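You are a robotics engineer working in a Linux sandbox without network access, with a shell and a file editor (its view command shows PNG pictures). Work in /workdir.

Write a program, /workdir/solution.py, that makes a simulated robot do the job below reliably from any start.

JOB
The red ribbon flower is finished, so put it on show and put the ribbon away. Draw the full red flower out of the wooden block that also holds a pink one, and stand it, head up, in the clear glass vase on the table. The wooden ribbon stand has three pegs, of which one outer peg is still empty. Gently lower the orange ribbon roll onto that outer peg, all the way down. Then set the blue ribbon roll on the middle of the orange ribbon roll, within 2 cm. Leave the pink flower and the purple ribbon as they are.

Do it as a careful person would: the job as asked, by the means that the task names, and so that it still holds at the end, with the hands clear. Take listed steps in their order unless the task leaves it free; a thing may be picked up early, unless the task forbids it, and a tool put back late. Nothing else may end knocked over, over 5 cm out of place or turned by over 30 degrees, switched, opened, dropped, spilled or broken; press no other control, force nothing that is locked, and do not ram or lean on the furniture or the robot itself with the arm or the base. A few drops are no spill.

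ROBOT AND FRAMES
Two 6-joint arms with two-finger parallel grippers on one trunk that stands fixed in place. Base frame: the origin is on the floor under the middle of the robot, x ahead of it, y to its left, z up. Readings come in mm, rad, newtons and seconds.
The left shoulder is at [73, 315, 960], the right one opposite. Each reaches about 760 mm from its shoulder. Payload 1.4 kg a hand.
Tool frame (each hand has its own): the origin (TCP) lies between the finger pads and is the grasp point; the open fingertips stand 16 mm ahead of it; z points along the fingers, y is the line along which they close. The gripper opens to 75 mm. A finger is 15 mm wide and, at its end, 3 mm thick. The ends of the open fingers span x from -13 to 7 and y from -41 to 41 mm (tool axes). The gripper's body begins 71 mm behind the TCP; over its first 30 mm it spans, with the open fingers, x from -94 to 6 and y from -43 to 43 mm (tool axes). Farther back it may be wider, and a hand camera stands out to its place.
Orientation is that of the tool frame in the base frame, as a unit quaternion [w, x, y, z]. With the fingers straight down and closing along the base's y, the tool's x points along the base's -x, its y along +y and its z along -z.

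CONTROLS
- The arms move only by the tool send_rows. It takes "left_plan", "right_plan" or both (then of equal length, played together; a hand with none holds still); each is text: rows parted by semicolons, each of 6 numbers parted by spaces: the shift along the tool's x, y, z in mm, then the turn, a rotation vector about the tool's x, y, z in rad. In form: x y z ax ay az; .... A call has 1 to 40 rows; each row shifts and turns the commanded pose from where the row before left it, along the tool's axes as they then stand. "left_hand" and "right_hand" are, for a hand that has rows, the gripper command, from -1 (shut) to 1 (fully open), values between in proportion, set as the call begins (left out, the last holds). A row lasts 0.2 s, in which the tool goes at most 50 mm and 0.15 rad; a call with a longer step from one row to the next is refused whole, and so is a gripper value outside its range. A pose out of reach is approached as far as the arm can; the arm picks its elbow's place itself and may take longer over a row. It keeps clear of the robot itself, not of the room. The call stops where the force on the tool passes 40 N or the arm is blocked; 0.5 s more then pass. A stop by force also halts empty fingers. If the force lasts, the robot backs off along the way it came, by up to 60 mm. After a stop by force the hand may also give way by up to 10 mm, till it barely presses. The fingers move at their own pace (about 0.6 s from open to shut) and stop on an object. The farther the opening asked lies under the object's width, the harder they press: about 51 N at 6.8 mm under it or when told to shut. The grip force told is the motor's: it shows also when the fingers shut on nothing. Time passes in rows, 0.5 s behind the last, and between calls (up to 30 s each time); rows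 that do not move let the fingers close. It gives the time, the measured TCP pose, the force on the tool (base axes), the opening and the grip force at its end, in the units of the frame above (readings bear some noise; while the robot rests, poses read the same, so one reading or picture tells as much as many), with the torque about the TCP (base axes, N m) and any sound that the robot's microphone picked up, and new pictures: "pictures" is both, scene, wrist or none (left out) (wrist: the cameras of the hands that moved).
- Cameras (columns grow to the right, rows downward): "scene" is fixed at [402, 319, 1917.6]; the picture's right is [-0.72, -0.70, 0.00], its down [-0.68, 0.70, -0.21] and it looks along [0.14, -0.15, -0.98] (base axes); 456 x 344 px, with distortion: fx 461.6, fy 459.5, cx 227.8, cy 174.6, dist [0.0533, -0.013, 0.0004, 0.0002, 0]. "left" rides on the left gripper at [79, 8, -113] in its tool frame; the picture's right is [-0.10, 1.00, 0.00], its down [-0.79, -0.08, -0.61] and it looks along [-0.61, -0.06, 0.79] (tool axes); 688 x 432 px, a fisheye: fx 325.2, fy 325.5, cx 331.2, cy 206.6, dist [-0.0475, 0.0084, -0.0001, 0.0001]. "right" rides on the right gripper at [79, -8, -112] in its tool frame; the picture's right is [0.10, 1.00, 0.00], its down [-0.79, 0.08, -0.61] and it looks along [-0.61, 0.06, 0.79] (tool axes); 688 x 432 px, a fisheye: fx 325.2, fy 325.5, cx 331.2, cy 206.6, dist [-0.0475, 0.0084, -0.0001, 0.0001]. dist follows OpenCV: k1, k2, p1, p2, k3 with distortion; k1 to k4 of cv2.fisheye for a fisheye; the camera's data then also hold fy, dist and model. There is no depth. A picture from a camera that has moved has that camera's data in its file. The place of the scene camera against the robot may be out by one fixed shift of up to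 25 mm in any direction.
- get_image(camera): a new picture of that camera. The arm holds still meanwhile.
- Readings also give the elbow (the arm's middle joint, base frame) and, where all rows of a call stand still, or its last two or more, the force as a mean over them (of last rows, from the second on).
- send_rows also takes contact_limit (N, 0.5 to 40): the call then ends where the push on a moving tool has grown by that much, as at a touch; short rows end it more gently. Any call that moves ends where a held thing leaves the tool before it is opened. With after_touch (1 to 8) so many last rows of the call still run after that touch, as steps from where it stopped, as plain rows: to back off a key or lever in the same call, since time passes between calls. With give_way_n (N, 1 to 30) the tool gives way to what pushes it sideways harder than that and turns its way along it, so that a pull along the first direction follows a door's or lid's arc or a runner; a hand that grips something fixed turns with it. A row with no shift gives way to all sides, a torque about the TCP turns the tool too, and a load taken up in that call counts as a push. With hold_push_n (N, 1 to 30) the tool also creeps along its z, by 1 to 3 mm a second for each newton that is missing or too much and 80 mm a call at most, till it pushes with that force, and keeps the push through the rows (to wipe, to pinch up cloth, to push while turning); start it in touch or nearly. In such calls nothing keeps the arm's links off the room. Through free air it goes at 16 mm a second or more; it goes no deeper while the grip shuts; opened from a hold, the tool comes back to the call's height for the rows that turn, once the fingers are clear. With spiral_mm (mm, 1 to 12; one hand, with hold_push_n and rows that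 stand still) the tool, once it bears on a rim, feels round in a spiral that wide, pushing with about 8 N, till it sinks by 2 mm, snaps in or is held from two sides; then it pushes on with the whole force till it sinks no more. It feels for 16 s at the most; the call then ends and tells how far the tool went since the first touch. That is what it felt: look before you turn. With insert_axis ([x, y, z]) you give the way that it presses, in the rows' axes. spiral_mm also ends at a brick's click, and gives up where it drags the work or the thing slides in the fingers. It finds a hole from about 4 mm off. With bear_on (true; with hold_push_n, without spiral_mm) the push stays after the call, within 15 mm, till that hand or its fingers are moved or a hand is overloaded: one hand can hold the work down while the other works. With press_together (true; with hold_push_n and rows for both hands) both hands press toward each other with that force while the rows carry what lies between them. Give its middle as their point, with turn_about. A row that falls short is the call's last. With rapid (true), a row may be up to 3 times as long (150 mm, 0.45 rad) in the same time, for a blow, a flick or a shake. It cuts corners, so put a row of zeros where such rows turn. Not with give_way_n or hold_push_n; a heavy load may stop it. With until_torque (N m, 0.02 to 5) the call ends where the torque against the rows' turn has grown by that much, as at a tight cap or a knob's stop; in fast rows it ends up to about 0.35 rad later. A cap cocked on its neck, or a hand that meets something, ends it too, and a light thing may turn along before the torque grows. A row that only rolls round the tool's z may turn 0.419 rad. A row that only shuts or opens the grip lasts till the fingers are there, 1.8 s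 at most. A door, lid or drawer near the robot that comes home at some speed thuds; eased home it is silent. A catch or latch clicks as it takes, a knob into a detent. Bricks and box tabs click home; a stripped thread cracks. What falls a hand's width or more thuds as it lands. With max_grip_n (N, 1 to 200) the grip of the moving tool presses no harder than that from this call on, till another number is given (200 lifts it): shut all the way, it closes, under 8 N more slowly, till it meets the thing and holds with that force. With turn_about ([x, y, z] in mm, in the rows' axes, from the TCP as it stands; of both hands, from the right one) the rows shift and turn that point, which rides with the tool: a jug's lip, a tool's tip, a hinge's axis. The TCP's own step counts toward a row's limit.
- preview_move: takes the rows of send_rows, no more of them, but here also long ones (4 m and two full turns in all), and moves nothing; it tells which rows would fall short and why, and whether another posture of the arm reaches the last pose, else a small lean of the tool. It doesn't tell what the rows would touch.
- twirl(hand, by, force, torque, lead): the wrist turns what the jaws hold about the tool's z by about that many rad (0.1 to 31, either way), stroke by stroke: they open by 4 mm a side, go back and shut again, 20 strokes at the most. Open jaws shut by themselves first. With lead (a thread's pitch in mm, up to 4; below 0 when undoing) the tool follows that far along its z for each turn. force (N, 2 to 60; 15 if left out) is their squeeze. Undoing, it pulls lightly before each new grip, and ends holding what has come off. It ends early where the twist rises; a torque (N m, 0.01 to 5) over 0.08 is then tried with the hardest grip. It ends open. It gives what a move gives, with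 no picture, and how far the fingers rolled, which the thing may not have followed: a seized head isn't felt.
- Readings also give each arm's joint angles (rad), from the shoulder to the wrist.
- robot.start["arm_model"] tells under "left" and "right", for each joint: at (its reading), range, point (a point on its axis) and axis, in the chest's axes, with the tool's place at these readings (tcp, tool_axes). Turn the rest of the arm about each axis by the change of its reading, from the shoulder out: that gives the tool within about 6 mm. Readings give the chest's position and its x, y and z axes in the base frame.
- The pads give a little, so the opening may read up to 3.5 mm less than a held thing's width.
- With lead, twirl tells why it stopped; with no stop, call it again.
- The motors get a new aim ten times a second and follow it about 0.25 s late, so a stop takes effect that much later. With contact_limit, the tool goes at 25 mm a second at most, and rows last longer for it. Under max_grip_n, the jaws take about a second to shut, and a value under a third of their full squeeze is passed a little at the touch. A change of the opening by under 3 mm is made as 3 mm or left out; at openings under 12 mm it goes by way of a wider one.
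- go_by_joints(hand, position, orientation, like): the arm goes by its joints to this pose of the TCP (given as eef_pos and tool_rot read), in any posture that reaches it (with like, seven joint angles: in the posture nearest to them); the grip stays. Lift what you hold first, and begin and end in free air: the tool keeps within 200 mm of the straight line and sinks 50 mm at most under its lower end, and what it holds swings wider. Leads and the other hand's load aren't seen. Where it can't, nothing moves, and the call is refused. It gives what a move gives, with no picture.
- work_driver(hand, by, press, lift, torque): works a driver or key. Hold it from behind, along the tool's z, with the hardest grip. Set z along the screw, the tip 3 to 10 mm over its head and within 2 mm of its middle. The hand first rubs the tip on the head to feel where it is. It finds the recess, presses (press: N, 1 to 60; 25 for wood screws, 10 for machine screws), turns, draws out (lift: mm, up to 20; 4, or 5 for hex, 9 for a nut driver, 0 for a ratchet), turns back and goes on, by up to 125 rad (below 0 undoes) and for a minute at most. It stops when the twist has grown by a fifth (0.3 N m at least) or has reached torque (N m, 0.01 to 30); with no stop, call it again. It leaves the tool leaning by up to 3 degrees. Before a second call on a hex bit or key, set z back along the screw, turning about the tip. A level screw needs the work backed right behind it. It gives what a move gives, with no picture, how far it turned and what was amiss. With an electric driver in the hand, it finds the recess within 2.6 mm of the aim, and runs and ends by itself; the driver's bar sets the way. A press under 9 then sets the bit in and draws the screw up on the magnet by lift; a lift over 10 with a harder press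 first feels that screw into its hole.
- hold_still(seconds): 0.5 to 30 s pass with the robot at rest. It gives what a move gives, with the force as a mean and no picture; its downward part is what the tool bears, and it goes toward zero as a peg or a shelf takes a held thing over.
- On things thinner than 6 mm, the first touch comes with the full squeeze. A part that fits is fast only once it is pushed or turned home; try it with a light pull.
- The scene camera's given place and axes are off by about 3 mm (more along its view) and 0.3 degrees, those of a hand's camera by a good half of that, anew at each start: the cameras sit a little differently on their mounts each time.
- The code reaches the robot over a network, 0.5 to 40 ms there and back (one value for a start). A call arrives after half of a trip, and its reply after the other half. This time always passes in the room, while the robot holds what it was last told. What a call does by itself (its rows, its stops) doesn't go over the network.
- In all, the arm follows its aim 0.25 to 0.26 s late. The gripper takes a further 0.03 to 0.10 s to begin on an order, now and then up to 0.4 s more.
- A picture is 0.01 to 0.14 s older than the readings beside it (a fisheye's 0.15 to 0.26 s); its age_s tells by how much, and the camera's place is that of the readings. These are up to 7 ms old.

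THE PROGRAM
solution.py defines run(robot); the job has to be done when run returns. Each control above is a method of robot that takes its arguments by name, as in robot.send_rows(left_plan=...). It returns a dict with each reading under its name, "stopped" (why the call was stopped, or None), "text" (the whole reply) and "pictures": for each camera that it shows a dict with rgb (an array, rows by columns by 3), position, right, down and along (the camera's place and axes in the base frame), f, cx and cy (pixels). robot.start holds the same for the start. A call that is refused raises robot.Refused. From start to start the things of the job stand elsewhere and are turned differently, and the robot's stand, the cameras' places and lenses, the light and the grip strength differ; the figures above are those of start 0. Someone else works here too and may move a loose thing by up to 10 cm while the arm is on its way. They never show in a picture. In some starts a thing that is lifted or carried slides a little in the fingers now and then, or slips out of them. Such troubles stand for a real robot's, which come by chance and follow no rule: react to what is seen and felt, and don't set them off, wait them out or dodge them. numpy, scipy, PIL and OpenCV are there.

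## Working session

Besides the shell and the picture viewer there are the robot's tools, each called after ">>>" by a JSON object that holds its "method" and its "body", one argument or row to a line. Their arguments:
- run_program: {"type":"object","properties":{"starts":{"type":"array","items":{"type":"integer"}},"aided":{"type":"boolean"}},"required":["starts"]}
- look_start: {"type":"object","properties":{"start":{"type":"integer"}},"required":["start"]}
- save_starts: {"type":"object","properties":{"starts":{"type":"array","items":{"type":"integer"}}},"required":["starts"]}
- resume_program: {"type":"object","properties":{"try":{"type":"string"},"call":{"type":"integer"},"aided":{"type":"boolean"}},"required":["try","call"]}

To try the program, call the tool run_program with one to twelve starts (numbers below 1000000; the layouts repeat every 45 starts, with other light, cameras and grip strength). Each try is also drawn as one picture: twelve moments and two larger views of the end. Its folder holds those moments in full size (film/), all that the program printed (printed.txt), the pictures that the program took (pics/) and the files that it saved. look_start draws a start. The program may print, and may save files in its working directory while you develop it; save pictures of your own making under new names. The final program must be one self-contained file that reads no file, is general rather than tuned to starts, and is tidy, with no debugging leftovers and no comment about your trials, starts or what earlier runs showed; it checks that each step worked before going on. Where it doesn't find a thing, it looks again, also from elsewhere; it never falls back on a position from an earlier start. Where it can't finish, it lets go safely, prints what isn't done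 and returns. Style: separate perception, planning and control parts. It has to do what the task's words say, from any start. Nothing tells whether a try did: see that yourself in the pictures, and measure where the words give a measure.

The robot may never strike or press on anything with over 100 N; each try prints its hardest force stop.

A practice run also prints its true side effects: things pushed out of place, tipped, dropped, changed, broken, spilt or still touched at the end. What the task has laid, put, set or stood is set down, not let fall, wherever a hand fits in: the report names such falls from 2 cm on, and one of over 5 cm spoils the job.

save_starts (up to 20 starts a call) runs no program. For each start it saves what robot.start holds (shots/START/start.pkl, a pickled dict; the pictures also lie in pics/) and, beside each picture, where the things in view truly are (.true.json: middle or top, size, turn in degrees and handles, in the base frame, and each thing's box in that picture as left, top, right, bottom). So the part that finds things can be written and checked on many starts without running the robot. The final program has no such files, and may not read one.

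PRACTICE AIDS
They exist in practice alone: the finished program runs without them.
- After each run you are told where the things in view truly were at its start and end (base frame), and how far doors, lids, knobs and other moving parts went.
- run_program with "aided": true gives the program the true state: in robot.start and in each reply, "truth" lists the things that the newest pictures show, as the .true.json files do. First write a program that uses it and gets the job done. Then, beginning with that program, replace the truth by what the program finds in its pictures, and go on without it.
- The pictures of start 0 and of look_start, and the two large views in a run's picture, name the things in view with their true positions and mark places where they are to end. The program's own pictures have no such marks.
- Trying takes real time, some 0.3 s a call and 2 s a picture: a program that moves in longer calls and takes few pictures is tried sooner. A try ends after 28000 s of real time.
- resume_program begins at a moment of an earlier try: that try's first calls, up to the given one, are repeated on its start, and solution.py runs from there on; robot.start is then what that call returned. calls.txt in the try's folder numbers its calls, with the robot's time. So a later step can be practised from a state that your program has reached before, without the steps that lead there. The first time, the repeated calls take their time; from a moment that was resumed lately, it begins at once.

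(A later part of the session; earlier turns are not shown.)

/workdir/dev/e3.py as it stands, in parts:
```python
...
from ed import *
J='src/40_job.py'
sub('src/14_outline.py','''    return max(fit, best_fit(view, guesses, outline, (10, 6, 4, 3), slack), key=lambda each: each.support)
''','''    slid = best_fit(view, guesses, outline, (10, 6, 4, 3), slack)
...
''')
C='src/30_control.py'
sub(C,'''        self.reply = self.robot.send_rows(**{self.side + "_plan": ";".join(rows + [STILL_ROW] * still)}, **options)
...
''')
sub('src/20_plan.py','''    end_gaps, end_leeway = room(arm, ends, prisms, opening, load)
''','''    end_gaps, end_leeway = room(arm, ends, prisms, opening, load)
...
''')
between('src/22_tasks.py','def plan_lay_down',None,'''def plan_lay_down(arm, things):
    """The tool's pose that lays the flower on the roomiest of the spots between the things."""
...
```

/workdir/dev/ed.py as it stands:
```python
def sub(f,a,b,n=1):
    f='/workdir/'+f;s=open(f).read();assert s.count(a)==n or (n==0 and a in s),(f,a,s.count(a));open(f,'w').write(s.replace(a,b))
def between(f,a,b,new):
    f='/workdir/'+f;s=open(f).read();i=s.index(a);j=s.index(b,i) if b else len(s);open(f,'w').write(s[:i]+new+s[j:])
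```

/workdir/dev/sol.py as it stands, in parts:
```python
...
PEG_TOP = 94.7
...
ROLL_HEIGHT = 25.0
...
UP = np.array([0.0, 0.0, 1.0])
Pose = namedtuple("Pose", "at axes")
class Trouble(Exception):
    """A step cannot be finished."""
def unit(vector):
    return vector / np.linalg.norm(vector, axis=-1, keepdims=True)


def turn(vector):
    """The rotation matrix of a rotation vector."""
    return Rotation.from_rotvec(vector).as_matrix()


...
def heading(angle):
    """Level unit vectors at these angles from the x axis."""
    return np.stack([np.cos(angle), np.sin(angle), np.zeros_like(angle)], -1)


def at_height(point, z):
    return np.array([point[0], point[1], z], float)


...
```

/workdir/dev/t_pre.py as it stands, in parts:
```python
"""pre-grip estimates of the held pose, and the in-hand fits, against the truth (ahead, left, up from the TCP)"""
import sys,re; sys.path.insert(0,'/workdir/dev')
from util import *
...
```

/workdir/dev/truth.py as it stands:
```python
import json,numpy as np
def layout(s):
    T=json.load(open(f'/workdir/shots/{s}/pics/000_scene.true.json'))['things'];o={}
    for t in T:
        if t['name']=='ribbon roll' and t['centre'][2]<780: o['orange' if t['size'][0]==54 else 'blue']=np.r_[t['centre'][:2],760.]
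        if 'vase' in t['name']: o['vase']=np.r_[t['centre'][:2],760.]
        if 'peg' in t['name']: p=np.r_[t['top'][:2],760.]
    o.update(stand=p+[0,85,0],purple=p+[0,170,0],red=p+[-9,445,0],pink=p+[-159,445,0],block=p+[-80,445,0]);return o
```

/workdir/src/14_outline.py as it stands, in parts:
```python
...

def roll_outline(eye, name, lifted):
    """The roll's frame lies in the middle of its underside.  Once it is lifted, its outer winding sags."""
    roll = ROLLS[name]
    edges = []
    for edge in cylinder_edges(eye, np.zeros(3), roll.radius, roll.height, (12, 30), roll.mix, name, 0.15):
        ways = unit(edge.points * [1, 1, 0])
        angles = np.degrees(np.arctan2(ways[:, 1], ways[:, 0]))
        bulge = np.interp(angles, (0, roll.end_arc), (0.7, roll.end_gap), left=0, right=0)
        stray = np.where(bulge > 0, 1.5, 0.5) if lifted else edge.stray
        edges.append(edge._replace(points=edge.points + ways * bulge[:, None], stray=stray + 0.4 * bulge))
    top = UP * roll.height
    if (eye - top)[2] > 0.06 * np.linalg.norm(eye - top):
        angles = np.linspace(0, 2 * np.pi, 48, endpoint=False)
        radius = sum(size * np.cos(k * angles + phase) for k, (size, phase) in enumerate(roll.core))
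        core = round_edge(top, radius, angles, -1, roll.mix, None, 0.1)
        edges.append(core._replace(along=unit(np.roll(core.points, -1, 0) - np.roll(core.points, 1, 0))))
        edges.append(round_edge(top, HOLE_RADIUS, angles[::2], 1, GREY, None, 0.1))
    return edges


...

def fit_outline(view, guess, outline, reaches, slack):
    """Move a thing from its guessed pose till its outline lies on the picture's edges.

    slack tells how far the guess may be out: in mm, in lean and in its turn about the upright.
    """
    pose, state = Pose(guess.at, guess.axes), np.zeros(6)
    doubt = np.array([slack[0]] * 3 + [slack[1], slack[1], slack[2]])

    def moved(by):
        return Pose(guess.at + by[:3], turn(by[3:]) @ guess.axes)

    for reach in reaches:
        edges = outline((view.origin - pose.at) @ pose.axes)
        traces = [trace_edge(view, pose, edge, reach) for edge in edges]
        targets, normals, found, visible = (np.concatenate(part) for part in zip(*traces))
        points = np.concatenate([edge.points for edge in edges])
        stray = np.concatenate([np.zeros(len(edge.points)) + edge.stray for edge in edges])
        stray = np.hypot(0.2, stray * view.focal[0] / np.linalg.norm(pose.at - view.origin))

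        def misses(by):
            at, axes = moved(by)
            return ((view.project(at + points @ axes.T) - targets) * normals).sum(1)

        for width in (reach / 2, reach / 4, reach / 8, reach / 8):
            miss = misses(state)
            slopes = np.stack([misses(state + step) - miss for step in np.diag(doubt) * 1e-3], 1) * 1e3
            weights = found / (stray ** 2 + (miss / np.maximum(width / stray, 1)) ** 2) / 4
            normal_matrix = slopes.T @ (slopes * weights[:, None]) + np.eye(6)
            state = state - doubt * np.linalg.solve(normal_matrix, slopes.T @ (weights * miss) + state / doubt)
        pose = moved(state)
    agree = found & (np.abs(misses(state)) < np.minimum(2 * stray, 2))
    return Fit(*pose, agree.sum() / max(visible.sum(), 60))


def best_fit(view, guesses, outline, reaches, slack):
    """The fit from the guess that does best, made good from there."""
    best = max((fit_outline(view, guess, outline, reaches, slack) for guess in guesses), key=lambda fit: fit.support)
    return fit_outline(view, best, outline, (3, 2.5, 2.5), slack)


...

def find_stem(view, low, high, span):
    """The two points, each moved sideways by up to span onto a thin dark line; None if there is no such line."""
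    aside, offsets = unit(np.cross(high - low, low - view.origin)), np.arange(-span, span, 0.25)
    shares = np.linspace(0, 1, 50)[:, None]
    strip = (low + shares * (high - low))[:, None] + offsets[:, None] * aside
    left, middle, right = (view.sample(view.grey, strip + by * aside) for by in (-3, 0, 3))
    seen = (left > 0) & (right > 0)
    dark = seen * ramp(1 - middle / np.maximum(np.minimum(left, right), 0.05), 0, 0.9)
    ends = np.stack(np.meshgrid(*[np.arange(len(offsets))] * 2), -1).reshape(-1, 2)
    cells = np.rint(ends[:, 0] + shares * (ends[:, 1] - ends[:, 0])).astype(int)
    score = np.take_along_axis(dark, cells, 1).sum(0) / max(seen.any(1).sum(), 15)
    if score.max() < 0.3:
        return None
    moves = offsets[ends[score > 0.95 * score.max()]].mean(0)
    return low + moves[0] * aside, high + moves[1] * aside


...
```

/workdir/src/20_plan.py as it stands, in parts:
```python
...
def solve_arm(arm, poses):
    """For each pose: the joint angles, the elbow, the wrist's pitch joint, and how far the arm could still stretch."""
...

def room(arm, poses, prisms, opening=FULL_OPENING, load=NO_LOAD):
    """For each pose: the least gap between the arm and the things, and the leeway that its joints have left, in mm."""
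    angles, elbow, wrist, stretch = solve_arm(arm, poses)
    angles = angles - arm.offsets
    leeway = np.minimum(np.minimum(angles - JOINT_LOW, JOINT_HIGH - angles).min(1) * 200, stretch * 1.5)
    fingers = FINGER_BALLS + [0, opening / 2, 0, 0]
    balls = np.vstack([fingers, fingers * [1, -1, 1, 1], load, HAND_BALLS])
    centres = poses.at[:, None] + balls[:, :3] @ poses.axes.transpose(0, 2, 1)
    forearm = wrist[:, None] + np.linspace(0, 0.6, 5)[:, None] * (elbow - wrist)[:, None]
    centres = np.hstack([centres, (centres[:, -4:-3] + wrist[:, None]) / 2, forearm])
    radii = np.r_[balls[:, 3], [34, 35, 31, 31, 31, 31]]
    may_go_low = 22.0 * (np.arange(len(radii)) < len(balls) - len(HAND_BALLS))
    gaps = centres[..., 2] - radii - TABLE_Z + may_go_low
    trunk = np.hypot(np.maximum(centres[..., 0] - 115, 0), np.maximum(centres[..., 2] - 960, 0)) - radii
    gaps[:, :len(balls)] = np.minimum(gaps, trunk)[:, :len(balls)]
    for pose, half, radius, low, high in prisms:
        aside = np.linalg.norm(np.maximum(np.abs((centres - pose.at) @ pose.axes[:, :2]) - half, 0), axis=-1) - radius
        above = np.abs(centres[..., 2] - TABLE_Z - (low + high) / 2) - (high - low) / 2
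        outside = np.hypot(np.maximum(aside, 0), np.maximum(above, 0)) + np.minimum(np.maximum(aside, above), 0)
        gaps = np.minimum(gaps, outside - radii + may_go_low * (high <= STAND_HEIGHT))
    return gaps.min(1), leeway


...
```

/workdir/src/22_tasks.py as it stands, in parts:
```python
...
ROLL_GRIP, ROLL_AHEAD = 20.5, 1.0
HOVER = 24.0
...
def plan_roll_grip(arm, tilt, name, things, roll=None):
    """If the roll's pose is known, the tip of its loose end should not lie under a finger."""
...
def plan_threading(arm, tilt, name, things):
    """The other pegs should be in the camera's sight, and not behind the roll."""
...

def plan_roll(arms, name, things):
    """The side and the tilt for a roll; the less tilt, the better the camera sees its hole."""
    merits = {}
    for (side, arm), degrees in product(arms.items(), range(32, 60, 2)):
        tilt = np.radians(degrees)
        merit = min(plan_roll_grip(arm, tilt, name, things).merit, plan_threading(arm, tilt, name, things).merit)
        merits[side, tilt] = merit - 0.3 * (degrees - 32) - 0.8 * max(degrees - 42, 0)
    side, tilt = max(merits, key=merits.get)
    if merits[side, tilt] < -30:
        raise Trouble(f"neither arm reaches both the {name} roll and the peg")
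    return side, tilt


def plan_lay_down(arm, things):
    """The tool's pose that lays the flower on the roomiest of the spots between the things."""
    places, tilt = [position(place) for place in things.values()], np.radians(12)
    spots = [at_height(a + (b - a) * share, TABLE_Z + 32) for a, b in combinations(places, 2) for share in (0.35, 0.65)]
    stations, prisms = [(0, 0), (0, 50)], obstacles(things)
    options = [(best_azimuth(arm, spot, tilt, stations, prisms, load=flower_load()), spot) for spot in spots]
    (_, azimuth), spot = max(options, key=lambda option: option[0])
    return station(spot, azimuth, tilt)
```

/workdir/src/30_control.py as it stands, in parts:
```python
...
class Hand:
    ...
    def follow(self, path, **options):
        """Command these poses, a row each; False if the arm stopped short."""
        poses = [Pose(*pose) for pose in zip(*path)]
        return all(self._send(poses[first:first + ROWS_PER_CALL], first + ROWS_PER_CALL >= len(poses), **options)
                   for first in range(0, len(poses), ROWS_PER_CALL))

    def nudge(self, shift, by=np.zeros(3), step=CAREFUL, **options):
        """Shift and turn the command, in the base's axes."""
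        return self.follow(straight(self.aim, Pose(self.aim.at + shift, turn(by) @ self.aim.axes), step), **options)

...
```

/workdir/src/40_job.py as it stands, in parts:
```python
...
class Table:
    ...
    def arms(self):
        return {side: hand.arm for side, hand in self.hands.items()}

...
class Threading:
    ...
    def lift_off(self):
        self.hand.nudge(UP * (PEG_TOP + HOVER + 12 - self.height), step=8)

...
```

```bash
cd /workdir; cp -r src src_028; cat > /tmp/e.py <<'E'
import sys; sys.path.insert(0,'/workdir/dev')
from ed import *
f='src/14_outline.py'
sub(f,'''def roll_outline(eye, name, lifted):''','''def top_in_sight(eye):
    """Whether a roll's top shows to an eye at this place in the roll's frame."""
    return unit(eye - UP * ROLL_HEIGHT)[2] > 0.075


def roll_outline(eye, name, lifted):''')
sub(f,'''    top = UP * roll.height
    if (eye - top)[2] > 0.06 * np.linalg.norm(eye - top):
        angles = np.linspace(0, 2 * np.pi, 48, endpoint=False)
''','''    if top_in_sight(eye):
        top, angles = UP * roll.height, np.linspace(0, 2 * np.pi, 48, endpoint=False)
''')
between(f,'def fit_outline(view','    for reach in reaches:','''def free_play(shift, lean, spin):
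    """How far a guessed pose may be out: in mm, in its lean and in its turn about the upright."""
    return np.diag([shift, shift, shift, lean, lean, spin])


def roll_play(view, guess, shift, lean):
    """A roll that is seen edge-on tells neither how far away it is nor how it leans that way."""
    play = free_play(shift, lean, 0.1)
    if not top_in_sight((view.origin - guess.at) @ guess.axes):
        sight = unit(at_height(guess.at - view.origin, 0))
        for part, way in ((slice(0, 3), sight), (slice(3, 6), np.cross(UP, sight))):
            play[part] -= np.outer(way, way) @ play[part]
    return play


def fit_outline(view, guess, outline, reaches, play):
    """Move a thing from its guessed pose, within its play, till its outline lies on the picture's edges."""
    pose, state = Pose(guess.at, guess.axes), np.zeros(6)

    def moved(shares):
        by = play @ shares
        return Pose(guess.at + by[:3], turn(by[3:]) @ guess.axes)

''')
sub(f,'''        def misses(by):
            at, axes = moved(by)
''','''        def misses(shares):
            at, axes = moved(shares)
''')
sub(f,'for step in np.diag(doubt) * 1e-3]','for step in np.eye(6) * 1e-3]')
sub(f,'state = state - doubt * np.linalg.solve(normal_matrix, slopes.T @ (weights * miss) + state / doubt)','state = state - np.linalg.solve(normal_matrix, slopes.T @ (weights * miss) + state)')
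between(f,'def best_fit(','def find_stem(','''def best_fit(view, guesses, outline, reaches, play):
    """The fit from the guess that does best, made good from there."""
    best = max((fit_outline(view, guess, outline, reaches, play) for guess in guesses), key=lambda fit: fit.support)
    return fit_outline(view, best, outline, (3, 2.5, 2.5), play)


def fit_roll(view, name, guess, turns):
    """The pose of a roll that lies; which way its loose end points is tried at these turns from the guess."""
    guesses = [Pose(guess.at, guess.axes @ turn(UP * by)) for by in turns]
    outline = partial(roll_outline, name=name, lifted=False)
    return best_fit(view, guesses, outline, (12, 7, 4, 3), roll_play(view, guess, 7, 0.04))


def fit_held_roll(view, name, guess, pinch):
    """The pose of a roll in the fingers; it may have slid down or swung about the line of their pinch."""
    outline, play = partial(roll_outline, name=name, lifted=True), roll_play(view, guess, 3, 0.06)
    fit = fit_outline(view, guess, outline, (4, 3, 2.5, 2.5), play)
    if fit.support > 0.62:
        return fit
    middle, guesses = guess.axes[:, 2] * ROLL_GRIP, []
    turns = (0, -0.27, 0.27) if top_in_sight((view.origin - guess.at) @ guess.axes) else (0,)
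    for down, swing, spin in product((0, 6, 12), turns, turns):
        swung = turn(pinch * swing)
        guesses.append(Pose(guess.at + middle - swung @ middle - UP * down, swung @ guess.axes @ turn(UP * spin)))
    slid = best_fit(view, guesses, outline, (10, 6, 4, 3), play)
    return slid if slid.support > fit.support + 0.12 else fit


def fit_near(view, guess, outline, spread):
    """The pose of an upright thing that may lie so many mm from the guess."""
    shifts = [np.zeros(3), *(heading(np.arange(6) * np.pi / 3) * spread)][:7 if spread else 1]
    guesses = [Pose(guess.at + shift, guess.axes) for shift in shifts]
    return best_fit(view, guesses, outline, (24, 16, 10, 6, 4, 2.5), free_play(12, 0.04, 0.08))


''')
f='src/20_plan.py'
sub(f,'''def room(arm,''','''def within_reach(arm, poses):
    """The poses, drawn in towards the shoulder where the arm cannot stretch so far."""
    short = np.maximum(1.5 - solve_arm(arm, poses)[3], 0)
    return Pose(poses.at - short[:, None] * unit((poses.at - arm.shoulder) * [1, 1, 0]), poses.axes)


def room(arm,''')
f='src/30_control.py'
sub(f,'poses = [Pose(*pose) for pose in zip(*path)]','poses = [Pose(*pose) for pose in zip(*within_reach(self.arm, path))]')
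f='src/40_job.py'
sub(f,'self.hand.nudge(UP * (PEG_TOP + HOVER + 12 - self.height), step=8)','self.hand.nudge(UP * (PEG_TOP + HOVER + 6 - self.height + max(self.hand.lag, 0)), step=8)')
f='src/22_tasks.py'
between(f,'def plan_roll(arms','def plan_lay_down','''def plan_roll(arms, name, things):
    """The side and the tilt for a roll; the less tilt, the better the camera sees its hole."""
    options = []
    for (side, arm), degrees in product(arms.items(), range(32, 60, 2)):
        tilt = np.radians(degrees)
        merit = min(plan_roll_grip(arm, tilt, name, things).merit, plan_threading(arm, tilt, name, things).merit)
        options.append((merit - 0.3 * degrees - 0.8 * max(degrees - 42, 0), merit, side, tilt))
    _, merit, side, tilt = max(options)
    if merit < -30:
        raise Trouble(f"neither arm reaches both the {name} roll and the peg")
    return side, tilt


''')
E
python /tmp/e.py; cat dev/ed.py; dev/build.sh; grep -n "slack\|doubt" src/*.py; sed -n '/def fit_outline/,/^def best_fit/p' src/14_outline.py | head -20
```

```text
def sub(f,a,b,n=1):
    f='/workdir/'+f;s=open(f).read();assert s.count(a)==n or (n==0 and a in s),(f,a,s.count(a));open(f,'w').write(s.replace(a,b))
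def between(f,a,b,new):
    f='/workdir/'+f;s=open(f).read();i=s.index(a);j=s.index(b,i) if b else len(s);open(f,'w').write(s[:i]+new+s[j:])
src/30_control.py:114:    def level(self, view, seen, doubt, facing=None):
src/30_control.py:117:        doubt tells how far the picture may be out in the thing's lean, and facing where its x axis is known to point.
src/30_control.py:126:            return np.r_[thing.axes[:2, 2] / doubt, (thing.at[2] - TABLE_Z) / 3, turned / 0.012]
def fit_outline(view, guess, outline, reaches, play):
    """Move a thing from its guessed pose, within its play, till its outline lies on the picture's edges."""
    pose, state = Pose(guess.at, guess.axes), np.zeros(6)

    def moved(shares):
        by = play @ shares
        return Pose(guess.at + by[:3], turn(by[3:]) @ guess.axes)

    for reach in reaches:
        edges = outline((view.origin - pose.at) @ pose.axes)
        traces = [trace_edge(view, pose, edge, reach) for edge in edges]
        targets, normals, found, visible = (np.concatenate(part) for part in zip(*traces))
        points = np.concatenate([edge.points for edge in edges])
        stray = np.concatenate([np.zeros(len(edge.points)) + edge.stray for edge in edges])
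        stray = np.hypot(0.2, stray * view.focal[0] / np.linalg.norm(pose.at - view.origin))

        def misses(shares):
            at, axes = moved(shares)
            return ((view.project(at + points @ axes.T) - targets) * normals).sum(1)
```

```bash
cd /workdir; cat dev/faults.json; OMP_NUM_THREADS=1 python dev/fake.py 'range(0,45,3)' 2>&1 | tail -16 | cut -c1-170; cat solution.py
```

```text
{}
  0        rows 591 cpu 8 gap 1 /pick_roll leeway 10 /park/travel 
import sys; sys.path.insert(0,'/workdir/dev')
import hooks
def run(robot): hooks.run(robot)
```

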